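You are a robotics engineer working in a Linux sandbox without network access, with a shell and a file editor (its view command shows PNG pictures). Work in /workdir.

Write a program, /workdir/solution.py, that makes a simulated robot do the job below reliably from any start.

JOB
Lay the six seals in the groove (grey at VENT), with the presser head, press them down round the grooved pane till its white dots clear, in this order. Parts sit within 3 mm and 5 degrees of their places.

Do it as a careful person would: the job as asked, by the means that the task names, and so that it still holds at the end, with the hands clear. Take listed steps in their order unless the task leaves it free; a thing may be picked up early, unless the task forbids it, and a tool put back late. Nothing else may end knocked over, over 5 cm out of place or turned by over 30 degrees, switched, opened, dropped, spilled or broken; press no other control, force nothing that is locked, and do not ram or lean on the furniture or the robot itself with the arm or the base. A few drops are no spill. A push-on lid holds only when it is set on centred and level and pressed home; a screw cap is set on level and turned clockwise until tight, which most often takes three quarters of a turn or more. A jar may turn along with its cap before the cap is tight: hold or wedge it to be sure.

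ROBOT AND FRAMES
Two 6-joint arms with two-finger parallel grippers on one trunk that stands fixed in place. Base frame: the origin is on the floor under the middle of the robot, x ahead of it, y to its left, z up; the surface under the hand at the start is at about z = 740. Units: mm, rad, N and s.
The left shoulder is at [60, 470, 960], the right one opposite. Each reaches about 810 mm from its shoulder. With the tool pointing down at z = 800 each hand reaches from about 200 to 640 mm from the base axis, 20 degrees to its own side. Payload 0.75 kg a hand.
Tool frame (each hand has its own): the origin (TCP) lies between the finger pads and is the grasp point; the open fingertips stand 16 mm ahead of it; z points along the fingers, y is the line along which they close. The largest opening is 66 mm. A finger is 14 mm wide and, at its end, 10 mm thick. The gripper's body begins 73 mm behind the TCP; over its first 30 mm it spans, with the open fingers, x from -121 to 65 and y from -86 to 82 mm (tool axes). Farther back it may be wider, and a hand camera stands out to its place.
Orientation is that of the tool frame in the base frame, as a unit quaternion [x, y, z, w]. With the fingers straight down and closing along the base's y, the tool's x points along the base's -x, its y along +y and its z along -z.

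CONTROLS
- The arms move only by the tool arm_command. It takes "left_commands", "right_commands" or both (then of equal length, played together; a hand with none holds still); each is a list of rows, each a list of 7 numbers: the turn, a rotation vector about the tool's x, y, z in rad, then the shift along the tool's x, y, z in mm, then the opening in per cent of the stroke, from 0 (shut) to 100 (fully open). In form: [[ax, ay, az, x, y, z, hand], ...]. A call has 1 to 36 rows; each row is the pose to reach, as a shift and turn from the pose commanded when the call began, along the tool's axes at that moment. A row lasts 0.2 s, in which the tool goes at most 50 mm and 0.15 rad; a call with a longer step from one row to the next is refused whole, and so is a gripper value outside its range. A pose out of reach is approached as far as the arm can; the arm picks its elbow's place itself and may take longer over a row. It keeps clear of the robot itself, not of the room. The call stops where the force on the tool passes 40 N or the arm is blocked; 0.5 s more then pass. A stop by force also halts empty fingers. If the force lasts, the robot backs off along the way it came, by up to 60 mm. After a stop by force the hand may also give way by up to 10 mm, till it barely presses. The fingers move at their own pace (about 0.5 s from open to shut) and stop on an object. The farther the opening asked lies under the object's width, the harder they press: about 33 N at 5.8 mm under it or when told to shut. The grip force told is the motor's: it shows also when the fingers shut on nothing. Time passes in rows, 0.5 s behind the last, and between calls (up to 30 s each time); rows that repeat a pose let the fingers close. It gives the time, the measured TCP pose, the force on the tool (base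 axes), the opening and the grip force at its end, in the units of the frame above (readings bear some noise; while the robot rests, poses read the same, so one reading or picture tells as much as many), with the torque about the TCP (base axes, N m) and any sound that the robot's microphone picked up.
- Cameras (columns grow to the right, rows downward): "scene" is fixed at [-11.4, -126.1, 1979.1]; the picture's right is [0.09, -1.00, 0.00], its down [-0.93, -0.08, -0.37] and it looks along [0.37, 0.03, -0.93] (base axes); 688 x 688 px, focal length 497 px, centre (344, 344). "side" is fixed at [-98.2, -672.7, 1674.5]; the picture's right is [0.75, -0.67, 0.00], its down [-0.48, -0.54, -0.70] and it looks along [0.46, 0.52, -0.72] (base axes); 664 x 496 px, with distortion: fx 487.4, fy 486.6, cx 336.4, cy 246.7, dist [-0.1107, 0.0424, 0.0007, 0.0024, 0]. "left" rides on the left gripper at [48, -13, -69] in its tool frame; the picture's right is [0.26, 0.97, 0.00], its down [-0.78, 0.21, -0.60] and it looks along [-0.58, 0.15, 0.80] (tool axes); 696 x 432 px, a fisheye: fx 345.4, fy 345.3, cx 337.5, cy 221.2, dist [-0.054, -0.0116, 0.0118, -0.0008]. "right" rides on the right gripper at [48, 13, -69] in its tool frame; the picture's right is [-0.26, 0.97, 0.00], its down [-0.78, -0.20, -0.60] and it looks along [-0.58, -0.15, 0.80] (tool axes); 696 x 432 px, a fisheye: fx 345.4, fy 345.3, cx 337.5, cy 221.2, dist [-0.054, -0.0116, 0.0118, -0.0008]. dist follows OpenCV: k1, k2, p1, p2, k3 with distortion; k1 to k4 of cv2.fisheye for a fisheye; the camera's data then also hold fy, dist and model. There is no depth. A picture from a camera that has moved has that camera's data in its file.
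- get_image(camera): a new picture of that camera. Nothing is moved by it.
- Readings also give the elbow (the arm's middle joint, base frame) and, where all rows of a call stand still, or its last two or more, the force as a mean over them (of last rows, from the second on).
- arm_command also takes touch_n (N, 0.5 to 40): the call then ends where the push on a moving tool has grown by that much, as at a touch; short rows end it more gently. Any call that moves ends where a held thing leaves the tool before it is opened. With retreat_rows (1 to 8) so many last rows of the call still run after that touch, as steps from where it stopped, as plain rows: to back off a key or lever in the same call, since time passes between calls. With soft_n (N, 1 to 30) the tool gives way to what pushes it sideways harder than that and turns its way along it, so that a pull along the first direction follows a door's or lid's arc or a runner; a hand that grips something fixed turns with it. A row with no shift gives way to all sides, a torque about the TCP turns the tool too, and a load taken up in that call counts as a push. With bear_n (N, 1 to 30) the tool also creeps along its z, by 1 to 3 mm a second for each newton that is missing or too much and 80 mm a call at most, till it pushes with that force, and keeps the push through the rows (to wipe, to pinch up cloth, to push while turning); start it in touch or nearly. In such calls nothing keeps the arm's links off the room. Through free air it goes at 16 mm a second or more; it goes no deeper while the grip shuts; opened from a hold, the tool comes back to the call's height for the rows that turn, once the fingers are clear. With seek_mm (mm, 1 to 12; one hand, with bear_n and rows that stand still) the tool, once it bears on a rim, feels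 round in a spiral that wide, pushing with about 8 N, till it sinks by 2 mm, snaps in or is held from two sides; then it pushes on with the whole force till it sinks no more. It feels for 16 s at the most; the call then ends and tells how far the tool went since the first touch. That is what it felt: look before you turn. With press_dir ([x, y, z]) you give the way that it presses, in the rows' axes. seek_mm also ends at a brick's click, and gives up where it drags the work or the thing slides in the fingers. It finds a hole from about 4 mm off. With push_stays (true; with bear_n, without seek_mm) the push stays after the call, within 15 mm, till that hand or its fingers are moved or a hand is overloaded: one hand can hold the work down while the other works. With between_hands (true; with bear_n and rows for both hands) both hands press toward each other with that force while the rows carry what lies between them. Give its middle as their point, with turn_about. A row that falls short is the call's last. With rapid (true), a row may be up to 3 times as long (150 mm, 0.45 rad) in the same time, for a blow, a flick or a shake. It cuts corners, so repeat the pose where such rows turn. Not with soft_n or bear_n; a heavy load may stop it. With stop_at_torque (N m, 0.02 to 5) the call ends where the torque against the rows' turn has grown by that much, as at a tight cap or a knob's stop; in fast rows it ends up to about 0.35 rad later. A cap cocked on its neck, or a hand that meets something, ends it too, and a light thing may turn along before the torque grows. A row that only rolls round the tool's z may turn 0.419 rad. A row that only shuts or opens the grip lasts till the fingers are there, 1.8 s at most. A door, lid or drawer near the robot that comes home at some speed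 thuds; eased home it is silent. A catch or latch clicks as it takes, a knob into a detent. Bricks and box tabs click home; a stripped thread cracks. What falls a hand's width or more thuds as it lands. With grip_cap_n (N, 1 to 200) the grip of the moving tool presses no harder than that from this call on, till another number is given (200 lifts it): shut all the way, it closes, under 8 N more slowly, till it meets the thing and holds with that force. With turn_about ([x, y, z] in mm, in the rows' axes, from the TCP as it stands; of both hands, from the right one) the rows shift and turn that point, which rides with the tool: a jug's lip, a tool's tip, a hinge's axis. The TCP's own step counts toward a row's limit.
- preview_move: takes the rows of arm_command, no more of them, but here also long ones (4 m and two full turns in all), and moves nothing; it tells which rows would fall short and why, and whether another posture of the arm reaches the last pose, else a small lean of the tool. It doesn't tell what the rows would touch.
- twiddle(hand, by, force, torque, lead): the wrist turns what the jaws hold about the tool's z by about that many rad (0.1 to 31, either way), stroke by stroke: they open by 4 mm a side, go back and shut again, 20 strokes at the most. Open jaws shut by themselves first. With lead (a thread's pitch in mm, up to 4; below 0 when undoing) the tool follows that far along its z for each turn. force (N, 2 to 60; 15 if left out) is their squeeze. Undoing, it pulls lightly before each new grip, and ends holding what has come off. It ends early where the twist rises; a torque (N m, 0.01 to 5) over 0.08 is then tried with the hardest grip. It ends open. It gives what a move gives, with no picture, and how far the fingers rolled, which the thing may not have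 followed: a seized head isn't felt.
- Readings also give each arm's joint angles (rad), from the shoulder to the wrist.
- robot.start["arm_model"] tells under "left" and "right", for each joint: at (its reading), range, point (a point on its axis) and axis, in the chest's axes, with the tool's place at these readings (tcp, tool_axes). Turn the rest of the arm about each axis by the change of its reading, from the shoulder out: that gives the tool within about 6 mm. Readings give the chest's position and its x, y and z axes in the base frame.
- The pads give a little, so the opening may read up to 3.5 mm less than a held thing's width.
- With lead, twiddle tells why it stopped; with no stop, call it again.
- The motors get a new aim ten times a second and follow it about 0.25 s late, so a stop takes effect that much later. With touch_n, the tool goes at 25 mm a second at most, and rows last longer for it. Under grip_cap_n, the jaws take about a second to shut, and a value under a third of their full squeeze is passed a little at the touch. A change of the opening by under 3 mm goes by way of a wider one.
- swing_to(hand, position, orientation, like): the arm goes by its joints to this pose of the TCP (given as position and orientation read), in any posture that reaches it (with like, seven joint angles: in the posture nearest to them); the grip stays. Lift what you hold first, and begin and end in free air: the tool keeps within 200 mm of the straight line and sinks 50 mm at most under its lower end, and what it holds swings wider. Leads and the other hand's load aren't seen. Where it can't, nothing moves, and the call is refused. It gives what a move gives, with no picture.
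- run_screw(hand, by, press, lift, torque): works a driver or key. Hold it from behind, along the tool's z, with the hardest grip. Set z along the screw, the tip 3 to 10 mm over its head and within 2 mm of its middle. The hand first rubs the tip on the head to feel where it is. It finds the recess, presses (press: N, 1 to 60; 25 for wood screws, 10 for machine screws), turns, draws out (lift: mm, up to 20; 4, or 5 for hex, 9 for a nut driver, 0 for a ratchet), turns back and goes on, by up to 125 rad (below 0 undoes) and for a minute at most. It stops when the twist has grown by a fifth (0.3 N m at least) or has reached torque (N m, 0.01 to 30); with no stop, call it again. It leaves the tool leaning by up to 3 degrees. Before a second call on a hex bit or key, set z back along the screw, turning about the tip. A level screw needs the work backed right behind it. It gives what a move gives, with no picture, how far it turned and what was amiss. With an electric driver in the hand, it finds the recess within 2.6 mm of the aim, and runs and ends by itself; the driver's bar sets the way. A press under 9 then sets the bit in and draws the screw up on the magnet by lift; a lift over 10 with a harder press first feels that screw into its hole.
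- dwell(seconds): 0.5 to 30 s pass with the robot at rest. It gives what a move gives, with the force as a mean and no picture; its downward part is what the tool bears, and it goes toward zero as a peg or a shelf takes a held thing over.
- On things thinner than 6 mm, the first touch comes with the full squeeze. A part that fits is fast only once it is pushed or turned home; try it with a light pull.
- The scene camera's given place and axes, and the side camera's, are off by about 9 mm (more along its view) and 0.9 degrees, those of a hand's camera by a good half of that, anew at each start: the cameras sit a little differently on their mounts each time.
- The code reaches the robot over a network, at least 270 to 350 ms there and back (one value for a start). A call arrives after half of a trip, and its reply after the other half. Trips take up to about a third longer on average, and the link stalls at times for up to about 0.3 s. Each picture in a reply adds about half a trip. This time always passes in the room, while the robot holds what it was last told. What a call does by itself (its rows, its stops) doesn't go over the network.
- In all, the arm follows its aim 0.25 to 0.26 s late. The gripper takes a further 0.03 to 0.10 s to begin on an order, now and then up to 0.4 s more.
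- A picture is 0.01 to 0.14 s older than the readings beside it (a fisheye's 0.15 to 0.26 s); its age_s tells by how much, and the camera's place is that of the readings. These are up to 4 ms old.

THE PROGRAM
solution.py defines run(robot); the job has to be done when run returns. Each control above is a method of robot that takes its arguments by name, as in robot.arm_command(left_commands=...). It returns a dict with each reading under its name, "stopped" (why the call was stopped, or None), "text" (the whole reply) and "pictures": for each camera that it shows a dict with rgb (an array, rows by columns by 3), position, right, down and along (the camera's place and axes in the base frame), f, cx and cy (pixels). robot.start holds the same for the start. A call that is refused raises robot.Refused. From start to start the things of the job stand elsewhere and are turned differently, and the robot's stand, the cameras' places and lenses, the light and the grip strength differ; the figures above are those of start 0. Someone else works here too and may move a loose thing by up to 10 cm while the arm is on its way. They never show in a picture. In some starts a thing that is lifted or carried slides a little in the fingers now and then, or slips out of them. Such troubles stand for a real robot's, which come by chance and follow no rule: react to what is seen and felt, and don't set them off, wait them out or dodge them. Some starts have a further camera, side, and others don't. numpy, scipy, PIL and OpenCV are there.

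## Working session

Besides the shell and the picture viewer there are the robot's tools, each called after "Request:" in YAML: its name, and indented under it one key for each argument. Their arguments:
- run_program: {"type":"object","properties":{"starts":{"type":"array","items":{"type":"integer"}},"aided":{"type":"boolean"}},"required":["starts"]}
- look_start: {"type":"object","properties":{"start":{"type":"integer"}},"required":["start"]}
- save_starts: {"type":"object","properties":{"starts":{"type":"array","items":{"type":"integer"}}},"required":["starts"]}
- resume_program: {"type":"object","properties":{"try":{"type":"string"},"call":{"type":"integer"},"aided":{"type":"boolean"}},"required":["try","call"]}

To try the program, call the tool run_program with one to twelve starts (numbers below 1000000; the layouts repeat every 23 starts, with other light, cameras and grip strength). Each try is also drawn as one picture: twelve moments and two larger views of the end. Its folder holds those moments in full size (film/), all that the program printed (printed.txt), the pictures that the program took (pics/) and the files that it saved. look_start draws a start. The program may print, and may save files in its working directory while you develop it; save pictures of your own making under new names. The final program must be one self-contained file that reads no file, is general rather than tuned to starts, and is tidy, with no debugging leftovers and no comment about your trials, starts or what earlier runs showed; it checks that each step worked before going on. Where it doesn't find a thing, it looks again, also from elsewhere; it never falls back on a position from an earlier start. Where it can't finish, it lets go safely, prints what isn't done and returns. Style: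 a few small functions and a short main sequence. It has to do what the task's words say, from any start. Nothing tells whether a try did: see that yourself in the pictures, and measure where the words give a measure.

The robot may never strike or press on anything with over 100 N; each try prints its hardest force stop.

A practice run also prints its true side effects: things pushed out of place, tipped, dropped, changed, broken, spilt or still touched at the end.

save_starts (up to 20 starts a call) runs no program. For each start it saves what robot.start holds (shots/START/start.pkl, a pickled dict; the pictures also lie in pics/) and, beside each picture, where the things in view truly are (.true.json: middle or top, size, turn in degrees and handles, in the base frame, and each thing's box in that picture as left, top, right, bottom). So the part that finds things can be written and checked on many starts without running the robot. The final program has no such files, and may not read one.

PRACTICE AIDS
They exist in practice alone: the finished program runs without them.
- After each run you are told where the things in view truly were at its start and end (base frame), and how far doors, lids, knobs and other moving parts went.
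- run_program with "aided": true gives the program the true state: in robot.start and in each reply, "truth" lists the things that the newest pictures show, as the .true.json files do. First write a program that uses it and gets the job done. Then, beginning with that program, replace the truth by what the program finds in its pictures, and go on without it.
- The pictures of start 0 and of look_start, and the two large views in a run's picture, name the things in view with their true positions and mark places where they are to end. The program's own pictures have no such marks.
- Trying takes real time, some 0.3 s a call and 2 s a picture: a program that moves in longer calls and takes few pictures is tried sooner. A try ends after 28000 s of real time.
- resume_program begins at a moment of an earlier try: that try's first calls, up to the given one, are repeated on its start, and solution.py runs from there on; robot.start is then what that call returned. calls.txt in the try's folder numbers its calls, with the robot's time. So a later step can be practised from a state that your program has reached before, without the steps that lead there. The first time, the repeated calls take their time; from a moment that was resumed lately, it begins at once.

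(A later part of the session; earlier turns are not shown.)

```bash
cd /workdir && cat src/d_arm.py src/e_search.py
```

```text
# ---------------------------------------------------------------- arms

class Arm:
    """One arm: its kinematics, the errors of its readings, and moves that allow for friction."""

    JOINTS = [0, 1, 3, 4, 5, 6]
    SHOULDER = np.eye(6)[1]
    FRICTION = np.array([2.5, 20.5, 5.5, 2.5, 3.5, 3.5]) / 1000     # a moving joint trails its aim by this
    GIVE = np.array([4.5, 4.5, 4.5, 20, 20, 20]) / 1e6              # and yields by this to each N mm

    def __init__(self, robot, side):
        self.robot, self.side = robot, side
        model, chest = robot.start["arm_model"][side], np.array(robot.start["chest position"])
        self.at, self.range = (np.array(model[key])[self.JOINTS] for key in ("at", "range"))
        self.points = np.array(model["point"])[self.JOINTS] + chest
        self.axes = unit(np.array(model["axis"])[self.JOINTS])
        self.home = pose(model["tcp"] + chest, Rotation.from_matrix(np.transpose(model["tool_axes"])).as_rotvec())
        self.shoulder = self.points[1]
        self.lens = View(robot.start["pictures"][side])
        self.told_mount = inv(self.home) @ self.lens.camera
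        self.mount = self.told_mount          # of the camera, from the fingers
        self.errors = np.zeros(12)            # of the six joints' zeros and of the hand's seat
        self.sag = np.array([0, -0.01, 0, 0, 0, 0])    # how far the aim must lie off to bear the arm's weight
        self.opening = STROKE
        self.load = self.held = None          # the thing between the fingers, and its pose in the hand
        self.read(robot.start)
        self.aim = self.forward(self.joints)

    def links(self, q):
        frames = [np.eye(4)]
        for point, axis, angle in zip(self.points, self.axes, q - self.at):
            turn = pose(turn=axis * angle)
            turn[:3, 3] = point - turn[:3, :3] @ point
            frames.append(frames[-1] @ turn)
        return frames

    def forward(self, q):
        return self.links(q)[-1] @ self.home

    def jacobian(self, q, point):
        frames = np.array(self.links(q)[:6])
        axes = np.einsum("nij,nj->ni", frames[:, :3, :3], self.axes)
        pivots = np.einsum("nij,nj->ni", frames[:, :3, :3], self.points) + frames[:, :3, 3]
        return np.vstack([np.cross(axes, point - pivots).T, axes.T])

    def refine(self, q, T):
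        for _ in range(3):
            now = self.forward(q)
            q = q + np.linalg.solve(self.jacobian(q, now[:3, 3]), difference(T, now))
        return q

    def inverse(self, T):
        """Joint angles, elbow up, that bring the read tool pose near T, or None."""
        upper, fore = self.points[2] - self.shoulder, self.points[4] - self.points[2]
        a, b = np.linalg.norm(upper), np.linalg.norm(fore)
        reach = apply(T @ inv(self.home), self.points[4]) - self.shoulder
        c = np.linalg.norm(reach)
        if not abs(a - b) + 1 < c < a + b:
            return None
        side = self.axes[1]
        q = self.at.copy()
        q[0] += angle_about(self.axes[0], upper + fore, reach)
        q[1] += angle_about(side, upper, UP) + np.arccos(reach[2] / c) - np.arccos((a * a + c * c - b * b) / (2 * a * c))
        q[2] += np.arccos((c * c - a * a - b * b) / (2 * a * b)) - angle_about(side, upper, fore)
        rest = self.links(q)[3][:3, :3].T @ T[:3, :3]
        q[3] += angle_about(self.axes[3], self.home[:3, 2], rest[:, 2])
        q[4] += np.arccos(unit(fore) @ rest[:, 2]) - np.arccos(unit(fore) @ self.home[:3, 2])
        frame = self.links(q)[5][:3, :3]
        q[5] += angle_about(self.axes[5], self.home[:3, 0], frame.T @ T[:3, 0])
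        q[5] = (q[5] + np.pi) % (2 * np.pi) - np.pi
        return q

    def hand(self, q=None, errors=None):
        """Where the fingers truly are at these readings."""
        errors = self.errors if errors is None else errors
        return self.forward((self.joints if q is None else q) + errors[:6]) @ pose(errors[6:9], errors[9:])

    def joints_for(self, hand, exact=False):
        tool = hand @ inv(pose(self.errors[6:9], self.errors[9:]))
        q = self.inverse(tool)
        if q is None:
            return None
        return (self.refine(q, tool) if exact else q) - self.errors[:6]

    def strain(self, hand):
        """0 for an easy pose, growing toward the joints' ends, infinite beyond them."""
        q = self.joints_for(hand)
        if q is None:
            return np.inf
        room = min((q - self.range[:, 0]).min(), (self.range[:, 1] - q).min(), q[2] - 0.45, q[4] - 0.2, 1.5 - abs(q[3]))
        return np.inf if room < 0.025 else max(0.0, 1 - room / 0.2)

    def read(self, reply):
        q = np.array(reply[self.side + "_joint angles"])[self.JOINTS]
        tcp = self.forward(q)[:3, 3]
        self.joints = q + np.linalg.pinv(self.jacobian(q, tcp)[:3]) @ (reply[self.side + "_position"] - tcp)
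        self.gap = reply[self.side + "_gripper_width"]
        self.force = np.array(reply[self.side + "_wrist_force"])

    def play(self, tools, **options):
        """Sends tool poses as rows, with more rows between those that lie too far apart."""
        tools = [before @ pose(*(u * step)) for before, after in zip([self.aim, *tools], tools)
                 for step in [difference(inv(before) @ after, np.eye(4)).reshape(2, 3)]
                 for u in np.linspace(0, 1, 2 + int((np.linalg.norm(step, axis=1) / [48, 0.145]).max()))[1:]]
        for first in range(0, len(tools), 22):
            steps = [inv(self.aim) @ T for T in tools[first:first + 22]]
            rows = [[*map(float, turn_of(T)), *map(float, T[:3, 3]), 100 * self.opening / STROKE] for T in steps]
            reply = self.robot.arm_command(**{self.side + "_commands": rows}, **options)
            self.read(reply)
            self.aim = self.aim @ steps[-1]
            if reply["stopped"]:
                self.aim = self.forward(self.joints)
                raise Trouble(reply["stopped"])

    def route(self, start, goal, bow, steps):
        """Tool poses on the way between joint angles: at an even climb, and drawn in toward the shoulder by bow."""
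        tools = np.array([self.forward(start + u * (goal - start)) for u in steps])
        tools[:, 2, 3] = (1 - steps) * self.forward(start)[2, 3] + steps * self.forward(goal)[2, 3]
        tools[:, :2, 3] += bow * np.sin(np.pi * steps)[:, None] * unit(self.shoulder[:2] - tools[:, :2, 3])
        return tools

    def led(self, q, way=0):
        """The aim that brings the joints to q when they go that way. The shoulder's load grows with the reach."""
        load = self.SHOULDER * (np.linalg.norm((self.forward(q)[:3, 3] - self.shoulder)[:2]) / 450 - 1)
        return q + self.sag - 0.028 * load + way * self.FRICTION * (1 + 0.7 * load)

    def drive(self, goal, pace=40.0, bow=0.0, learn=True):
        """Goes to joint angles, leading each joint by what weight and friction hold back."""
        way = np.sign(goal - self.joints) * (np.abs(goal - self.joints) > 0.0008)
        first, last = self.led(self.joints, way), self.led(goal, way)
        path = self.route(first, last, bow, np.linspace(0, 1, 9))
        steps = np.array([difference(b, a).reshape(2, 3) for a, b in zip(path, path[1:])])
        count = int(8 * (np.linalg.norm(steps, axis=2) / [pace, 0.13]).max()) + 1
        speeds = np.ones(count) if count < 3 else np.r_[0.3, 0.7, np.ones(count - 2), 0.6, 0.3, 0.1]
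        self.play(self.route(first, last, bow, np.cumsum(speeds) / speeds.sum()))
        if learn:
            self.sag += np.where(goal > self.joints, 1, -1) * np.interp(np.abs(goal - self.joints), [0, 0.005, 0.03], [0, 0.002, 0.025])

    def solve(self, hand):
        q = self.joints_for(hand, exact=True)
        if q is None or (q < self.range[:, 0]).any() or (q > self.range[:, 1]).any():
            raise Trouble(f"a pose is beyond the {self.side} arm's reach")
        return q

    def move(self, hand, pace=40.0, learn=True):
        self.drive(self.solve(hand), pace, learn=learn)

    def nudge(self, target, body, learn=True):
        """A short move of a held body to target that spares the stickiest joints."""
        now = self.hand() @ body
        weight = 1 / np.array([0.15, 0.15, 0.3, 0.5 * DEG, 0.5 * DEG, 0.12 * DEG])
        slope = self.jacobian(self.joints + self.errors[:6], now[:3, 3]) * weight[:, None]
        spare = np.diag(1 / np.array([0.02, 0.05, 0.05, 0.004, 0.03, 0.02]) ** 2)
        way = np.linalg.solve(slope.T @ slope + spare, slope.T @ (weight * difference(target, now)))
        self.drive(self.joints + way, 6.0, learn=learn)

    def push(self, point, force):
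        """Bears straight down at a point, leading each joint by as much as that force makes it yield."""
        aim, lead = self.refine(self.joints, self.aim), -force * self.GIVE * self.jacobian(self.joints, point)[2]
        self.play([self.forward(aim + u * lead) for u in (0.3, 0.6, 1, 1, 1, 1, 1, 1)])

    def fingers(self, opening):
        self.opening = opening
        self.play([self.forward(self.led(self.joints))] * 3)

    def sees(self, point):
        """Whether a point in the hand's frame lies below the picture's upper edge."""
        return self.lens.project([point], self.lens.camera @ inv(self.mount))[0, 1] > 14

    def picture(self):
        return View(self.robot.get_image(camera=self.side)["pictures"][self.side])

    def look(self, view=None):
        """A picture from the hand, placed where the camera is thought to be, with the fingers masked."""
        view = view or self.picture()
        view.camera = self.hand() @ self.mount
        view.hide(finger_pieces(self.gap), self.hand())
        return view
# ---------------------------------------------------------------- searching a picture

CELL = 3.0
GRID = np.stack(np.meshgrid(np.arange(60, 960, CELL), np.arange(-900, 960, CELL), indexing="ij"), -1)


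def cells(points):
    index = np.round((np.asarray(points)[..., :2] - GRID[0, 0]) / CELL).astype(int)
    return np.clip(index[..., 0], 0, GRID.shape[0] - 1), np.clip(index[..., 1], 0, GRID.shape[1] - 1)


def morph(image, operation, width):
    disc = cv2.getStructuringElement(cv2.MORPH_ELLIPSE, (int(width / CELL) | 1,) * 2)
    return cv2.morphologyEx(image.astype(np.float32), operation, disc)


def from_above(view, z):
    """The picture as a map of the level z."""
    return view.sample(view.project(np.dstack([GRID, np.full(GRID.shape[:2], z)])))


def beyond_pane(pane, points):
    """How far points lie outside the pane's edge."""
    local = np.abs((points[..., :2] - pane[:2, 3]) @ pane[:2, :2]) - (GROOVE_HALF - BEND)
    return np.linalg.norm(np.maximum(local, 0), axis=-1) - (BEND + PANE_RIM)


def middle_line(thing):
    return (thing.pose @ STATIONS[thing.kind])[:, :3, 3]


def centre(thing):
    return thing.pose[:3, 3] if thing.kind == "presser" else middle_line(thing).mean(0)


def apart(thing, other):
    return np.linalg.norm((centre(thing) - centre(other))[:2])


def on_table(thing):
    return centre(thing)[2] < TABLE + 8


def distance_map(points):
    free = np.ones(GRID.shape[:2], np.uint8)
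    free[cells(np.reshape(points, (-1, 3)))] = 0
    return CELL * np.minimum(cv2.distanceTransform(free, cv2.DIST_L2, 5), 999)


def ridges(shade, seen, full):
    """For twelve directions: how much darker a strip is than both its flanks, from 0 to 1."""
    shade, maps = np.log(shade + 10), []
    middle, around = morph(shade, cv2.MORPH_DILATE, 9), np.where(seen, shade, np.median(shade[seen]))
    for angle in np.arange(12) * np.pi / 12:
        step = np.array([-np.sin(angle), np.cos(angle)]) / CELL
        flanks = [np.maximum(*(np.roll(around, np.round(side * far * step).astype(int), (0, 1)) for far in (12, 19)))
                  for side in (1, -1)]
        maps.append(np.clip((np.minimum(*flanks) - middle) / full, 0, 1) * seen)
    return np.array(maps, np.float32)


def match(maps, frames, places, yaws):
    """Scores a line through frames, for every yaw and place, on maps by direction."""
    scores = []
    for yaw in yaws:
        turned = flat(0, 0, 0, yaw) @ frames
        direction = np.round(np.arctan2(turned[:, 1, 0], turned[:, 0, 0]) * 12 / np.pi).astype(int) % 12
        scores.append(maps[(direction, *cells(places[:, None] + turned[:, :2, 3]))].mean(1))
    return np.array(scores)


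def best_pose(scores, places, yaws, z):
    yaw, place = np.unravel_index(scores.argmax(), scores.shape)
    return flat(*places[place], z, yaws[yaw])


def spot_pane(view, guess=None):
    """Finds the groove's ring, anywhere or near a guess. Gives its pose and a score up to 1."""
    rgb, seen = from_above(view, PANE_TOP)
    maps = ridges(rgb[..., 2], seen, 0.2)
    if guess is None:
        places = GRID[50:210:3, ::3].reshape(-1, 2)
        yaws = np.arange(-90, 90, 6) * DEG
        guess = best_pose(match(maps, GROOVE[::4], places, yaws), places, yaws, PANE_TOP)
    places, yaws = GRID[np.linalg.norm(GRID - guess[:2, 3], axis=2) < 60], yaw_of(guess) + np.arange(-8, 9, 2) * DEG
    scores = match(maps, GROOVE, places, yaws)
    return best_pose(scores, places, yaws, PANE_TOP), scores.max()


def vent_sign(view, pane):
    """Above zero where the bluish VENT label is at the pane's -x, below zero where it is opposite."""
    patch = np.stack([*np.meshgrid(np.arange(57, 70), np.arange(-16, 17)), np.zeros((33, 13))], -1)
    (near, seen), (far, also) = (view.sample(view.project(side * patch, pane)) for side in (-1, 1))
    return np.median((near - far) @ [0, -1, 1]) * (seen & also).mean()


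def spot_seals(view, pane, allowed, laid):
    """Finds the loose seals where allowed, the clearest first. Parts under the pane count as unknown."""
    z = TABLE + 9
    rgb, seen = from_above(view, z)
    eye, red, shade = view.camera[:3, 3], rgb[..., 0], np.maximum(rgb @ [0, 1, -0.6], 0)
    if not (seen & allowed).any():
        return []
    on_pane = GRID + (eye[:2] - GRID) * (PANE_TOP - z) / (eye[2] - z)
    edge, bright, wood = beyond_pane(pane, GRID), *(np.percentile(c[seen & allowed], 60) for c in (red, shade))
    seen &= distance_map([point for seal in laid for point in middle_line(seal)])[cells(on_pane)] > 17
    unknown = ~seen | ((beyond_pane(pane, on_pane) < 3) & (edge > -30))
    tint = np.log((red + 15) / (rgb[..., 1] + 15))
    plain = np.abs(tint - np.median(tint[seen & allowed]) + 0.07) < 0.2
    maps = ridges(np.minimum(shade, 0.85 * wood), seen, 0.25) * (allowed & plain)
    maps = np.where(unknown, np.maximum(2 * maps - 1, 0), 2 * maps - 1)
    places, yaws = GRID[allowed & ((maps.max(0) > 0.3) | (unknown & (np.abs(edge) < 30)))], np.arange(0, 360, 4) * DEG
    found = []
    while len(places) and len(found) < 8:
        scores = {}
        for kind in ("corner", "straight"):
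            half = HALF_LENGTH[kind]
            past = np.array([station(kind, s) for s in (-half - 7, half + 7)])
            scores[kind] = (2 * half * match(maps, STATIONS[kind][1:-1:2], places, yaws)
                            - 15 * match(np.maximum(maps, 0), past, places, yaws))
        kind = max(scores, key=lambda kind: scores[kind].max())
        if scores[kind].max() < 35:
            break
        seal = Thing(kind, best_pose(scores[kind], places, yaws, TABLE))
        line = cells(middle_line(seal))
        shown = maps.max(0)[line] > 0.3
        if kind == "straight" and np.median(red[line][shown]) > 0.38 * bright:
            seal.kind = "vent"
        if (shown & (beyond_pane(pane, on_pane[line]) < -5)).mean() > 0.35:
            seal.pose[:3, 3] = *on_pane[cells(seal.pose[:3, 3])], PANE_TOP
        found.append(seal)
        maps[:, distance_map(np.c_[GRID[line], shown]) < 11] = -1
        places = places[np.maximum(*scores.values()).max(0) > 35]
    return found


def spot_presser(view, allowed):
    """Finds the blue knob: a list with the presser, or an empty one."""
    rgb, seen = from_above(view, TABLE + 38)
    blue = ((rgb[..., 2] > 1.25 * rgb[..., 0] + 10) & seen).astype(np.float32)
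    score = (2 * cv2.GaussianBlur(blue, (0, 0), 3) - 2.5 * cv2.GaussianBlur(blue, (0, 0), 10)) * allowed
    best = np.unravel_index(score.argmax(), score.shape)
    return [Thing("presser", flat(*GRID[best], TABLE, 0))] if score[best] > 0.5 else []


def spot_table(view, pane):
    """Gives the table's area and the part of it that large, unknown things cover."""
    rgb, seen = from_above(view, TABLE)
    edge = beyond_pane(pane, GRID)
    red, green, blue = np.log((rgb + 1) / np.median(rgb[seen & (edge > 20) & (edge < 80)], axis=0)).transpose(2, 0, 1)
    glaring = (rgb[..., 1] > 245) & (rgb[..., 1] - rgb[..., 2] > 28)
    bare = seen & (glaring | ((blue - green < 0.16) & (np.abs(red - green) < 0.15) & (green > -0.7)))
    _, parts = cv2.connectedComponents((morph(bare, cv2.MORPH_OPEN, 15) > 0).astype(np.uint8) | (edge < 20))
    table = np.zeros(GRID.shape[:2], np.uint8)
    cv2.fillConvexPoly(table, cv2.convexHull(cv2.findNonZero((parts == parts[cells(pane[:3, 3])]).astype(np.uint8))), 1)
    covered = morph(morph((table > 0) & ~bare & (edge > 20), cv2.MORPH_CLOSE, 15), cv2.MORPH_OPEN, 90)
    return table > 0, (covered > 0) & seen
```

```bash
cd /workdir && cat src/f_bench.py src/g_plan.py
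```

```text
# ---------------------------------------------------------------- the bench

def downward(heading, lean):
    """A hand that points down, its camera at the back, its fingers leaning forward to the heading."""
    return flat(0, 0, 0, heading) @ pose(turn=(0, np.pi - lean, 0))


def fit_pane(view, guess, shift, turn, reaches=(5, 3, 2, 1.5, 1)):
    pane, share, count = fit(view, guess, lambda eye: PANE_OUTLINE, [shift] * 3 + [turn] * 3, reaches, inv(guess) @ view.camera)
    note("pane", share, count, difference(pane, guess), view=view, items=[(pane, pane_outline)])
    if share < 0.4 or count < 30:
        raise Trouble("the hand's camera can't make out the groove")
    return pane


class Bench:
    """The two arms and what is known of the pane and the things round it."""

    def __init__(self, robot):
        self.robot, self.arms = robot, [Arm(robot, side) for side in ("left", "right")]
        self.cameras = [name for name in ("scene", "side") if name in robot.start["pictures"]]
        self.things, self.phantoms = [], []       # loose things; things that were seen and proved not to be there
        self.laid, self.pressed, self.done = {}, set(), set()
        self.home = None                          # where the presser stood
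        self.pane = spot_pane(View(robot.start["pictures"]["scene"]))[0]
        self.ground = np.full(GRID.shape[:2], TABLE)

    def heights(self, without=None):
        """How high things stand on the table, as a map."""
        heights = self.ground.copy()
        for thing in [*self.things, *self.laid.values()]:
            if thing is without:
                continue
            if thing.kind == "presser":
                parts = [(thing.pose[:3, 3], DISC_RADIUS, DISC_TOP), (thing.pose[:3, 3], KNOB_RADIUS, KNOB_TOP)]
            else:
                parts = [(middle_line(thing), 6, SEAL_HEIGHT)]
            for line, radius, top in parts:
                under = distance_map(line) < radius + 3
                heights[under] = np.maximum(heights[under], line[..., 2].max() + top)
        return heights

    def find_pane(self):
        for arm in self.arms:
            self.park(arm)
        for name in 2 * self.cameras:
            view = View(self.robot.get_image(camera=name)["pictures"][name])
            pane, score = spot_pane(view)
            if score > 0.6:
                self.pane = pane @ flat(0, 0, 0, np.pi * (vent_sign(view, pane) < 0))
                self.map_table(view)
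                self.arms.sort(key=lambda arm: np.linalg.norm(arm.shoulder - pane[:3, 3]))
                return
        raise Trouble("the pane is not in sight")

    def map_table(self, view):
        """Maps what stands fixed: the pane, the hoses of its holder, and large things such as the leaflet."""
        table, covered = spot_table(view, self.pane)
        local = (GRID - self.pane[:2, 3]) @ self.pane[:2, :2]
        hoses = (local[..., 0] > 110) & (local[..., 0] < 215) & (np.abs(local[..., 1]) < 70)
        covered = morph(covered, cv2.MORPH_DILATE, 25) > 0
        depth = CELL * cv2.distanceTransform(covered.astype(np.uint8), cv2.DIST_L2, 5)
        self.ground = TABLE + np.minimum(3 * depth, 280) + 20 * hoses
        self.ground[beyond_pane(self.pane, GRID) < 1.5] = PANE_TOP
        reach = np.min([np.linalg.norm(GRID - arm.shoulder[:2], axis=2) for arm in self.arms], axis=0)
        self.allowed = (morph(table & ~covered, cv2.MORPH_ERODE, 20) > 0) & ~hoses & (reach < 790)

    def fixed_view(self, name):
        """A picture from a fixed camera, shifted so that the pane lies where the hands found it."""
        view = View(self.robot.get_image(camera=name)["pictures"][name])
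        view.camera[:2, 3] += self.pane[:2, 3] - spot_pane(view, self.pane)[0][:2, 3]
        return view

    def spot(self, view, allowed=True):
        allowed = allowed & self.allowed
        return spot_seals(view, self.pane, allowed, self.laid.values()) + spot_presser(view, allowed)

    def missing(self):
        needed = Counter(["presser", *(kind for index, (kind, _) in enumerate(SLOTS) if index not in self.laid)])
        return needed - Counter(thing.kind for thing in self.things)

    def searches(self):
        """What each fixed camera finds, and then what the hands' cameras find all over the table."""
        for name in self.cameras:
            yield [thing for thing in self.spot(self.fixed_view(name))
                   if all(apart(thing, phantom) > 25 for phantom in self.phantoms)]
        for arm in self.arms:
            arm.opening = STROKE
            for point in GRID[25::55, ::55][self.allowed[25::55, ::55]]:
                if min(self.arms, key=lambda arm: np.linalg.norm(arm.shoulder[:2] - point)) is arm:
                    for hand in self.stands(arm, [[*point, PANE_TOP + 30]])[:1]:
                        self.travel(arm, hand)
                        yield self.spot(arm.look(), np.linalg.norm(GRID - point, axis=2) < 190)
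            self.park(arm)

    def survey(self):
        """Finds the loose things anew, looking on from other places while some are missing."""
        for arm in self.arms:
            self.park(arm)
        self.things = []
        for found in self.searches():
            wanted = self.missing()
            for thing in found:
                if thing.kind in wanted:
                    self.things = [other for other in self.things if apart(thing, other) > 18] + [thing]
            note("survey", [(t.kind, centre(t).round().tolist()) for t in found], dict(self.missing()))
            if not self.missing():
                return

    def loose(self, kind):
        found = [thing for thing in self.things if thing.kind == kind]
        if not found:
            raise Trouble(f"no {kind} is in sight")
        return found

    def travel(self, arm, hand):
        """Goes to a pose by a way that clears what stands on the table."""
        goal, heights = arm.solve(hand), self.heights(arm.load)
        points = hand_points(arm.opening)
        if arm.load:
            points = np.vstack([points, apply(arm.held, pieces_of(arm.load.kind).reshape(-1, 3)[::7])])

        def room(bow):
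            tools = arm.route(arm.joints + arm.errors[:6], goal + arm.errors[:6], bow, np.linspace(0.04, 0.96, 24))
            return min(20, *(clearance(heights, apply(tool, points)) for tool in tools)) - bow / 40

        arm.drive(goal, bow=max((0, 60, 120, 180), key=room))

    def park(self, arm):
        """Folds an arm and turns it away from the pane, out of the way and out of the cameras' sight."""
        toward = self.pane[:2, 3] - arm.shoulder[:2]
        bearing = np.arctan2(toward[1], toward[0]) + np.sign(arm.shoulder[1]) * 115 * DEG
        rest = flat(*arm.shoulder[:2], arm.shoulder[2] + 30, bearing) @ pose((290, 0, 0)) @ downward(0, 0)
        if np.linalg.norm(arm.hand()[:3, 3] - rest[:3, 3]) > 120:
            self.travel(arm, rest)

    def stands(self, arm, points):
        """Easy hand poses from which the camera sees one of the points, the steepest and nearest first."""
        heights, body, found = self.heights(), hand_points(STROKE), []
        for point, far, heading, lean in itertools.product(points, (190, 260, 330), np.arange(12) * 30, (0, 15, 30, 45)):
            hand = pose(point) @ downward(heading * DEG, lean * DEG) @ pose((0.34 * far - 48, 0, 69 - 0.94 * far))
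            if arm.strain(hand) < 0.4 and clearance(heights, apply(hand, body)) > 55:
                found.append((lean + far / 4, hand))
        return [hand for _, hand in sorted(found, key=lambda entry: entry[0])]

    def viewpoints(self, arm, count):
        """Hand poses, as unlike each other as can be, from which the camera sees the pane."""
        found = self.stands(arm, apply(self.pane, [[0, y, 0] for y in (0, 60, -60, 120, -120)]))[:120]
        joints = np.array([arm.joints_for(hand) * [2, 2, 2, 2, 2, 0.7] for hand in found])
        chosen = [int(np.abs(joints[:, 5]).argmin())] if found else []
        while len(chosen) < min(count, len(found)):
            chosen.append(int(np.linalg.norm(joints[:, None] - joints[chosen], axis=2).min(1).argmax()))
        return [found[k] for k in sorted(chosen, key=lambda k: joints[k, 5])]

    def calibrate(self):
        """Finds each camera's seat from the fingers in its pictures, and the arms' errors from the pane."""
        sightings, prior = [], self.pane
        for arm in self.arms:
            seats, before = [], len(sightings)
            for hand in self.viewpoints(arm, 5):
                self.travel(arm, hand)
                view = arm.picture()
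                view.camera = arm.told_mount
                fingers, share, _ = fit(view, np.eye(4), finger_outline(arm.gap), [4] * 3 + [0.01] * 3, (14, 10, 7, 5, 3, 1.5, 1))
                note("fingers", share, difference(fingers, np.eye(4)))
                if share > 0.6:
                    seats.append(difference(fingers, np.eye(4)))
                    arm.mount = inv(pose(*np.median(seats, axis=0).reshape(2, 3))) @ arm.told_mount
                view = arm.look(view)
                try:
                    pane = fit_pane(view, spot_pane(view, self.pane)[0], 15, 0.1, (12, 12, 8, 5, 3, 2, 1.5, 1))
                except Trouble:
                    continue
                sightings.append((arm, arm.joints, inv(pane) @ view.camera))
                self.solve_errors(sightings, prior)
            self.park(arm)
            if len(sightings) - before < 2:
                raise Trouble(f"the {arm.side} hand's camera can't make out the pane")
        self.map_table(self.fixed_view(self.cameras[0]))

    def solve_errors(self, sightings, prior):
        usual = np.r_[20, 20, 2 * DEG, 2 * [*np.array([1, 1, 1, 3, 1.5, 2]) * DEG, 1.5, 1.5, 1.5, *[0.4 * DEG] * 3]]

        def misses(x):
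            x = x * usual
            self.pane = prior @ flat(x[0], x[1], 0, x[2])
            self.arms[0].errors, self.arms[1].errors = x[3:].reshape(2, 12)
            gaps = [difference(arm.hand(q) @ arm.mount, self.pane @ camera) for arm, q, camera in sightings]
            return np.r_[x / usual, (gaps / np.repeat([1.0, 0.2 * DEG], 3)).ravel()]

        r = misses(least_squares(misses, np.zeros(len(usual)), loss="soft_l1", f_scale=2).x)
        note("solve", np.abs(r[27:]).reshape(-1, 6).max(1), self.pane[:2, 3], self.arms[0].errors[:6] / DEG, self.arms[1].errors[:6] / DEG)


def clearance(heights, points):
    return (points[:, 2] - heights[cells(points)]).min()
# ---------------------------------------------------------------- planning

@dataclass
class Plan:
    cost: float
    arm: Arm
    grip: np.ndarray        # the hand in the thing's frame
    gap: float              # the opening with which the fingers go round it
    target: np.ndarray


def seal_grip(kind, s, heading, lean):
    tips = station(kind, s) @ pose((0, 0, 6 + 4 * abs(np.sin(lean)))) @ downward(heading, lean)
    return tips @ pose((0, 0, -FINGERTIP))


def grips(arm, kind, exact):
    """Ways to hold a thing, with their costs. For exact work the camera must see a seal's near end."""
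    found = []
    if kind == "presser":
        for heading, lean in itertools.product(np.arange(0, 360, 15) * DEG, np.arange(0, 46, 9) * DEG):
            tips = pose((0, 0, DISC_TOP + 2 + 12 * np.sin(lean))) @ downward(heading, lean)
            found.append((1.5 * lean, tips @ pose((0, 0, -FINGERTIP))))
        return sorted(found, key=lambda entry: entry[0])
    half = HALF_LENGTH[kind]
    for s, heading, lean in itertools.product(np.arange(6 - half, half - 5, 4), (0, np.pi), np.array([0, 12, 24, 35, -12, -24]) * DEG):
        grip = seal_grip(kind, s, heading, lean)
        near_end = apply(inv(grip) @ station(kind, -half * np.cos(heading)), SEAL_HEIGHT * UP)
        if not exact or (abs(s) < 42 and arm.sees(near_end)):
            found.append((abs(s) / 25 + abs(lean) * (1.5 if lean > 0 else 2.5), grip))
    return sorted(found, key=lambda entry: entry[0])


def effort(arm, hand, heights, kind):
    """The cost of having the open hand at a pose, and the widest opening that has room there."""
    for extra, cost in ((28, 0), (18, 0.3), (8, 1.5)):
        gap = extra + (2 * KNOB_RADIUS if kind == "presser" else 12)
        if clearance(heights, apply(hand, hand_points(gap))) > 1:
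            return cost + 2 * arm.strain(hand) ** 2, gap - 4 * (extra > 8)
    return np.inf, 0


def usable(arm, kind, places, choices, heights, most):
    """The cheapest of the grips that work at one of the places: (cost, grip, gap, place)."""
    found = []
    for cost, grip in choices:
        if len(found) >= most and cost >= found[most - 1][0]:
            break
        (extra, gap), place = min(((effort(arm, place @ grip, heights, kind), place) for place in places),
                                  key=lambda entry: entry[0][0])
        if extra < np.inf:
            found = sorted(found + [(cost + extra, grip, gap, place)], key=lambda entry: entry[0])
    return found[:most]


def plan_move(arm, thing, holds, heights):
    """The best way to take a thing, among holds that are known to work at their targets; or None."""
    found = usable(arm, thing.kind, [thing.pose], [entry[:2] for entry in holds], heights, 1)
    if not found:
        return None
    cost, grip, gap, _ = found[0]
    return Plan(cost, arm, grip, gap, next(entry[3] for entry in holds if entry[1] is grip))


def turned(point):
    return [flat(*point, yaw) for yaw in np.arange(0, 360, 30) * DEG]


def free_places(bench, thing, heights):
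    """Places on the bare table for a thing, those in easiest reach of both arms first."""
    room = CELL * cv2.distanceTransform((bench.allowed & (heights <= TABLE)).astype(np.uint8), cv2.DIST_L2, 5)
    spots = GRID[::7, ::7][room[::7, ::7] > 25]
    reach = np.max([np.linalg.norm(spots - arm.shoulder[:2], axis=1) for arm in bench.arms], axis=0)
    if np.linalg.norm(thing.pose[:3, 3] - bench.arms[0].shoulder) < 560:
        reach = np.linalg.norm(spots - thing.pose[:2, 3], axis=1)
    for spot in spots[np.argsort(reach)[:120]]:
        if thing.kind == "presser":
            if room[cells(spot)] > DISC_RADIUS + 22:
                yield Thing(thing.kind, flat(*spot, TABLE, 0))
            continue
        for place in turned([*spot, TABLE]):
            if room[cells(middle_line(Thing(thing.kind, place)))].min() > 24:
                yield Thing(thing.kind, place)


def choose(bench, thing, arm, targets, exact):
    """Plans the next move that brings a thing toward one of the targets, where arm is to set it down."""
    heights = bench.heights(thing)
    holds = usable(arm, thing.kind, targets, grips(arm, thing.kind, exact), heights, 60)
    direct = plan_move(arm, thing, holds, heights)
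    if direct and direct.cost < 4.5:
        return direct
    options = [direct] if direct else []
    for first in bench.arms:
        takes = usable(first, thing.kind, [thing.pose], grips(first, thing.kind, False), heights, 10)
        tries = 0
        for place in free_places(bench, thing, heights) if takes else ():
            there = usable(first, thing.kind, [place.pose], [entry[:2] for entry in takes], heights, 1)
            onward = there and plan_move(arm, place, holds[:24], heights)
            if onward:
                cost, grip, _, _ = there[0]
                gap = next(entry[2] for entry in takes if entry[1] is grip)
                options.append(Plan(3 + 0.5 * cost + onward.cost, first, grip, gap, place.pose))
                tries += 1
                if tries == 12:
                    break
    return min(options, key=lambda plan: plan.cost, default=None)


def slot_targets(bench, index):
    kind, slot = SLOTS[index]
    return [bench.pane @ slot @ flat(0, 0, 0, yaw) for yaw in ((0,) if kind == "corner" else (0, np.pi))]
```

```bash
cd /workdir && cat src/h_skills.py src/i_check.py
```

```text
# ---------------------------------------------------------------- measuring with a hand's camera

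def best_fit(view, kind, starts, doubt, reaches, pivot=np.eye(4)):
    """The fit, from several starts, that matches the most of a thing's outline."""
    fits = [fit(view, start, outline_of(kind), doubt, reaches, pivot) for start in starts]
    return max(fits, key=lambda entry: entry[1] * entry[2])


def measure(bench, view, thing, wide):
    """Fits a loose thing's pose near where it is thought to be. Tells whether it is there."""
    if on_table(thing):
        view.hide(PANE_SLAB, bench.pane)
    lying = [1.5, 0.01, 0.01] if on_table(thing) else [2.5, 0.02, 0.05]
    if thing.kind == "presser":
        starts, doubt = [thing.pose], [8, 8, *lying, 1e-4]
    else:
        starts, doubt = [thing.pose @ station(thing.kind, s) for s in ((0, -5, 5) if wide else (0,))], [6, 6, *lying, 0.1]
    found, share, count = best_fit(view, thing.kind, starts, doubt, (7, 5, 3, 2, 1.5) if wide else (4, 3, 2, 1))
    note("measure", thing.kind, share, count, difference(found, thing.pose), centre(Thing(thing.kind, found)), true(thing.kind, found), view=view, items=[(found, outline_of(thing.kind))])
    if share < 0.5 or count < 18:
        return False
    thing.pose = found if on_table(thing) else raised(found, max(0, PANE_TOP - GROOVE_DEPTH + 1 - found[2, 3]))
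    return True


def inspect(bench, plan, thing):
    """Looks at a thing from above its grip, and finds it anew."""
    arm, hand = plan.arm, thing.pose @ plan.grip
    heights, body = bench.heights(), hand_points(STROKE)
    stands = [raised(hand @ pose((x, 0, -back)), up)
              for x, back, up in ((30, 100, 0), (0, 70, 40), (30, 70, 20), (10, 100, 0), (30, 30, 60), (0, 20, 60))]
    stands.sort(key=lambda T: max(arm.strain(T), 0.5) + 9 * (clearance(heights, apply(T, body)) < 20))
    arm.opening = STROKE
    for stand in stands[:2]:
        bench.travel(arm, stand)
        view = arm.look()
        near = np.linalg.norm(GRID - thing.pose[:2, 3], axis=2) < 190
        seen = [other for other in bench.spot(view, near) if other.kind == thing.kind and apart(other, thing) < 40]
        note("spot", [(t.kind, centre(t).round()) for t in seen])
        if seen:
            thing.pose = min(seen, key=lambda other: apart(other, thing)).pose
        if measure(bench, view, thing, True):
            return
    bench.phantoms.append(thing)
    raise Trouble(f"the {thing.kind} is not where it was")


def measure_held(arm, view):
    """Fits the pose, in the hand, of the thing between the fingers, which may have slid since it was gripped."""
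    kind, hand, pivot = arm.load.kind, arm.hand(), inv(arm.held) @ pose((0, 0, FINGERTIP - 4))
    slides = [pivot @ pose((0, 0, z), (0, tilt, 0)) @ inv(pivot) for z, tilt in ((0, 0), (3, 0), (0, 0.07), (0, -0.07))]
    if kind != "presser":
        slides += [station(kind, s) for s in (-8, -4, 4, 8)]
    starts = [hand @ arm.held @ slide for slide in slides]
    found, share, count = best_fit(view, kind, starts, [3, 0.5, 1.2, 0.008, 0.03, 0.03], (3, 2, 1, 0.7), pivot)
    note("held", share, count, difference(inv(hand) @ found @ pivot, arm.held @ pivot) / np.repeat([1, DEG], 3), view=view, items=[(found, outline_of(kind))])
    if share < 0.45 or count < 12:
        raise Trouble(f"the {kind} is not as it was in the fingers")
    return inv(hand) @ found


# ---------------------------------------------------------------- taking and setting down

def settle(arm, hand, within):
    for _ in range(3):
        arm.move(hand, 8)
        if np.abs(difference(arm.hand(), hand)[:3]).max() < within:
            return


def way_out(bench, thing):
    """The shortest shift that brings a seal out from under the pane's edge."""
    line = middle_line(thing)
    shifts = (far * way for far in range(0, 300, 4) for way in circle(24))
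    return next(shift for shift in shifts if beyond_pane(bench.pane, line + shift).min() > 14)


def lift(arm):
    arm.move(raised(arm.hand(), TABLE + CARRY - (arm.hand() @ arm.held)[2, 3]), 20)


def take(bench, plan, thing):
    """Grips a thing and lifts it."""
    arm = plan.arm
    arm.opening = STROKE
    bench.travel(arm, raised(thing.pose @ plan.grip, 45 if thing.kind == "presser" else 32))
    if not measure(bench, arm.look(), thing, False):
        raise Trouble(f"the {thing.kind} is not where it was")
    hand = thing.pose @ plan.grip
    arm.opening = plan.gap
    settle(arm, raised(hand, 26), 1.5)
    settle(arm, hand, 1.2)
    arm.fingers(0)
    note("gripped", arm.gap, difference(arm.hand(), hand)[:3])
    if not -4.5 < arm.gap - (2 * KNOB_RADIUS if thing.kind == "presser" else 12) < 3:
        raise Trouble(f"the fingers missed the {thing.kind}")
    miss = inv(arm.hand()) @ hand
    arm.load, arm.held = thing, pose((miss[0, 3], 0, miss[2, 3]), (0, turn_of(miss)[1], 0)) @ inv(plan.grip)
    if thing.kind == "presser":
        bench.home = thing.pose if bench.home is None else bench.home
    elif on_table(thing) and (shift := way_out(bench, thing)).any():
        thing.pose = pose(shift) @ thing.pose
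        arm.move(pose(shift + 1.5 * UP) @ arm.hand(), 10)
    lift(arm)


def release(arm):
    arm.load = None
    arm.fingers(min(arm.gap + 13, STROKE))
    arm.move(raised(arm.hand(), 50), 15, learn=False)


def set_down(bench, arm, place):
    """Stands what the hand holds on the table."""
    bench.travel(arm, raised(place, TABLE + CARRY - place[2, 3]) @ inv(arm.held))
    with suppress(Trouble):
        arm.held = measure_held(arm, arm.look())
    arm.move(raised(place, 8) @ inv(arm.held), 20)
    arm.move(raised(place, -2) @ inv(arm.held), 3, learn=False)
    arm.load.pose = place
    release(arm)


def fetch(bench, thing, arm, targets, exact=False):
    """Gets a thing into a hand, by way of the table if need be. Gives the target that the grip suits."""
    for _ in range(4):
        plan, looked = choose(bench, thing, arm, targets, exact), []
        while plan and plan.arm not in looked:
            looked.append(plan.arm)
            bench.park(next(other for other in bench.arms if other is not plan.arm))
            inspect(bench, plan, thing)
            plan = choose(bench, thing, arm, targets, exact)
        if not plan:
            break
        note("PLAN", thing.kind, plan.arm.side, plan.cost, plan.grip[:3, 3].round(), "lean", np.arcsin(-plan.grip[2, 0]) / DEG, plan.gap, plan.target[:3, 3].round())
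        bench.park(next(other for other in bench.arms if other is not plan.arm))
        take(bench, plan, thing)
        if any(plan.target is target for target in targets):
            return plan.target
        set_down(bench, plan.arm, plan.target)
    raise Trouble(f"no way was found to take the {thing.kind}")


def let_go(bench):
    """Puts back what the hands hold, and lifts them clear."""
    for arm in bench.arms:
        if arm.load and arm.gap > 4:
            lift(arm)
            set_down(bench, arm, arm.load.pose)
        elif arm.hand()[2, 3] < PANE_TOP + 80:
            release(arm)
        arm.load = None


# ---------------------------------------------------------------- laying a seal

def hide_laid(bench, view, pane):
    for index, other in bench.laid.items():
        view.hide(pieces_of(other.kind), pane @ SLOTS[index][1])


def sight(bench, arm, pane):
    """One picture gives both the seal's pose in the hand and the pane's pose."""
    view = arm.look()
    held = measure_held(arm, view)
    hide_laid(bench, view, pane)
    view.hide(pieces_of(arm.load.kind), arm.hand() @ held)
    return held, fit_pane(view, pane, 2, 0.01)


def offsets(arm, held, place):
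    """How far points along the held seal lie from their places: along, across and above."""
    frames = STATIONS[arm.load.kind][::6]
    return (inv(place @ frames) @ arm.hand() @ held @ frames)[:, :3, 3]


def steer(arm, held, target):
    for _ in range(5):
        arm.nudge(target, held)
        if (np.abs(offsets(arm, held, target)).max(0) < [0.7, 1.0, 2]).all():
            break


def rub_in(arm, held, place):
    """Presses lightly and works the seal to and fro, so that its foot finds the groove between the dividers."""
    toward = -np.sign(offsets(arm, held, place)[:, 0].mean())
    tool, rows = arm.forward(arm.led(arm.solve(raised(place, -2.5) @ inv(held)), arm.SHOULDER)), np.arange(1, 23)
    size = np.interp(rows, [0, 15, 22], [1, 1, 0])
    ways = np.sin(rows[:, None] * [0.6, 1.15, 1.7]) * [8 * toward, 4, 0.02] * size[:, None]
    arm.play([place @ station(arm.load.kind, along) @ flat(0, across, 0, yaw) @ inv(place) @ tool for along, across, yaw in ways])


def insert(arm, held, place):
    """Lowers the held seal into its place. Tells whether it went in."""
    def within(aside, above):
        off = offsets(arm, held, place)
        note("OFF", aside, off[[0, len(off) // 2, -1]].round(1).tolist(), arm.force.round())
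        return np.abs(off[:, :2]).max() < aside and off[:, 2].mean() < above

    arm.move(raised(place, 24) @ inv(held), 10)
    for height in (19, 8):
        steer(arm, held, raised(place, height))
    arm.nudge(raised(place, -1), held, learn=False)
    if within(1.1, 0.6):
        return True
    rub_in(arm, held, place)
    return within(2.2, 2)


def lay(bench, arm, target):
    """Measures seal and groove from just inside the groove, where both are in plain sight, and lays the seal."""
    slot = inv(bench.pane) @ target
    beside = flat(*-28 * np.sign(slot[:3, 1] @ slot[:3, 3]) * slot[:2, 1], 0, 0) @ slot
    bench.travel(arm, raised(bench.pane @ beside, TABLE + CARRY - target[2, 3]) @ inv(arm.held))
    held, pane = sight(bench, arm, bench.pane)
    for attempt in range(3):
        if attempt:
            arm.move(raised(arm.hand(), 26), 8, learn=False)
        arm.move(raised(pane @ beside, 24) @ inv(held), 10)
        held, pane = sight(bench, arm, pane)
        if insert(arm, held, pane @ slot):
            break
    arm.load.pose = target
    release(arm)


# ---------------------------------------------------------------- pressing

def press(bench, arm, point):
    """Sets the presser's disc on a seal and bears down on it."""
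    def cost(place):
        q = arm.joints_for(place @ inv(arm.held))
        return np.inf if q is None else arm.strain(place @ inv(arm.held)) + 0.1 * abs(q[5] - arm.joints[5])

    place = min(turned(point), key=cost)
    bench.travel(arm, raised(place, 24) @ inv(arm.held))
    held = measure_held(arm, arm.look())
    arm.move(raised(place, 7) @ inv(held), 10)
    arm.move(raised(place, -1) @ inv(held), 3, learn=False)
    note("TOUCH", difference(arm.hand() @ held, place)[:3], arm.force)
    arm.push(point, PRESS_FORCE)
    note("PRESS", difference(arm.hand() @ held, place)[:3], arm.force)
    arm.move(raised(place, 24) @ inv(held), 10, learn=False)


def press_points(bench, indices):
    """The points on top of these seals beside their dots, in order round the pane."""
    dots = sorted((dot for index in indices for dot in DOTS[index]), key=lambda dot: np.arctan2(dot[1], dot[0]))
    line = GROOVE[:, :3, 3] + SEAL_HEIGHT * UP
    return apply(bench.pane, [line[np.linalg.norm(line - dot, axis=1).argmin()] for dot in dots])


# ---------------------------------------------------------------- checking the laid seals

def is_seated(bench, view, index):
    """Whether a seal's top edge lies, all along, where it should from the dots and the groove."""
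    kind, slot = SLOTS[index]
    bare = view.hidden.copy()
    hide_laid(bench, view, bench.pane)
    pane = fit(view, bench.pane, lambda eye: PANE_OUTLINE, [2] * 3 + [0.01] * 3, (5, 3, 2, 1.5, 1), inv(bench.pane) @ view.camera)[0]
    view.hidden, place, count = bare, pane @ slot, len(STATIONS[kind]) - 2
    outline = seal_outline(kind)(inv(place) @ view.camera[:, 3])
    top = outline[0][:2 * count, 2].reshape(2, count).argmax(0) * count + np.arange(count)
    outline = [column[top] for column in outline]
    edges, normals, found, in_sight = find_edges(view, place, outline, 7)
    at, higher = (view.project(outline[0] + z * UP, place) for z in (-1, 0))
    heights = np.where(found, ((edges - at) * normals).sum(1) / ((higher - at) * normals).sum(1), np.inf)[in_sight]
    note("SEATED", index, np.abs(median_filter(heights, 7)).max(), heights[::3].round(1), true(kind, place), view=view, items=[(place, seal_outline(kind)), (pane, pane_outline)])
    return in_sight.mean() > 0.85 and np.abs(median_filter(heights, 7)).max() < 1.8


def dots_clear(bench, view, index):
    """Whether the glass is plain where a seal's two dots were."""
    square = np.stack([*np.meshgrid(np.arange(-6, 7), np.arange(-6, 7)), np.zeros((13, 13))], -1)
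    glass, in_sight = view.sample(view.project(DOTS[index].mean(0) * 0.6 + 5 * square, bench.pane))
    for dot in DOTS[index]:
        rgb, seen = view.sample(view.project(dot + square, bench.pane))
        brightest = cv2.erode(rgb[..., 2].copy(), np.ones((5, 5), np.uint8))[2:-2, 2:-2].max()
        note("DOT", index, brightest, np.percentile(glass[in_sight][:, 2], 40), view=view, items=[(bench.pane, pane_outline)])
        if not seen.all() or brightest > 1.2 * np.percentile(glass[in_sight][:, 2], 40):
            return False
    return True


def passes(bench, index, test):
    """Whether a laid seal passes a test in one of three pictures, taken at a slant from its inner side."""
    arm, (kind, slot) = bench.arms[0], SLOTS[index]
    middle = bench.pane @ slot @ pose(STATIONS[kind][:, :3, 3].mean(0))
    stands = bench.stands(arm, [middle[:3, 3]])
    arm.opening = STROKE
    for aside in (0, 80, -80):
        eye = apply(middle, [aside, 140, 130])
        stands.sort(key=lambda hand: -np.linalg.norm((hand @ arm.mount)[:3, 3] - eye))
        bench.travel(arm, stands.pop())
        if test(bench, arm.look(), index):
            return True
    return False


def check_seated(bench, index):
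    if not passes(bench, index, is_seated):
        del bench.laid[index]
        raise Trouble(f"a {SLOTS[index][0]} seal does not sit in the groove")


# ---------------------------------------------------------------- the job

def prepare(bench):
    bench.find_pane()
    bench.calibrate()


def clear_pane(bench):
    """Moves what lies astray on the pane to the table."""
    arm = bench.arms[0]
    for thing in sorted(bench.things, key=lambda thing: -centre(thing)[2]):
        if not on_table(thing):
            places = itertools.islice(free_places(bench, thing, bench.heights(thing)), 24)
            set_down(bench, arm, fetch(bench, thing, arm, [place.pose for place in places]))


def lay_seals(bench):
    arm = bench.arms[0]
    for index, (kind, _) in enumerate(SLOTS):
        if index not in bench.laid:
            note("=== SLOT", index)
            targets = slot_targets(bench, index)
            seal = min(bench.loose(kind), key=lambda seal: getattr(choose(bench, seal, arm, targets, True), "cost", np.inf))
            lay(bench, arm, fetch(bench, seal, arm, targets, True))
            bench.things.remove(seal)
            bench.laid[index] = seal
            check_seated(bench, index)
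    for index in sorted(bench.laid.keys() - bench.pressed):
        check_seated(bench, index)


def press_seals(bench):
    arm, presser, indices = bench.arms[0], bench.loose("presser")[0], sorted(bench.laid.keys() - bench.done)
    points = press_points(bench, indices)
    note("=== PRESS", indices)
    fetch(bench, presser, arm, turned(max(points, key=lambda point: np.linalg.norm(point - arm.shoulder))))
    bench.pressed.update(indices)
    for point in points:
        press(bench, arm, point)
    set_down(bench, arm, presser.pose)
    bench.done.update(index for index in indices if passes(bench, index, dots_clear))


def seal_pane(bench):
    bench.survey()
    clear_pane(bench)
    lay_seals(bench)
    for _ in range(2):
        press_seals(bench)
        if len(bench.done) == len(SLOTS):
            return
    bench.laid, bench.pressed = {index: bench.laid[index] for index in bench.done}, set(bench.done)
    raise Trouble("some dots did not clear")


def return_presser(bench):
    note("=== RETURN")
    for _ in range(3):
        bench.survey()
        presser = bench.loose("presser")[0]
        if apart(presser, Thing("presser", bench.home)) < 20:
            return
        arm = min(bench.arms, key=lambda arm: np.linalg.norm(arm.shoulder - bench.home[:3, 3]))
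        set_down(bench, arm, fetch(bench, presser, arm, [bench.home]))
    raise Trouble("the presser is not in its place")


def clear_hands(bench):
    for arm in bench.arms:
        bench.park(arm)


def persist(bench, step, tries):
    """Runs a step until it works, letting go after each trouble. Tells whether it worked."""
    for _ in range(tries):
        try:
            let_go(bench)
            step(bench)
            return True
        except (Trouble, bench.robot.Refused) as trouble:
            note("TROUBLE", trouble)
            print(f"Trouble in {step.__name__}: {trouble}")
    return False


def run(robot):
    bench = Bench(robot)
    if not (persist(bench, prepare, 3) and persist(bench, seal_pane, 16)):
        print(f"Not done: of six seals, {len(bench.laid)} are laid and {len(bench.done)} are pressed down.")
    if bench.home is not None and not persist(bench, return_presser, 4):
        print("Not done: the presser head is not back in its place.")
    if not persist(bench, clear_hands, 3):
        print("Not done: the hands are not clear.")
```

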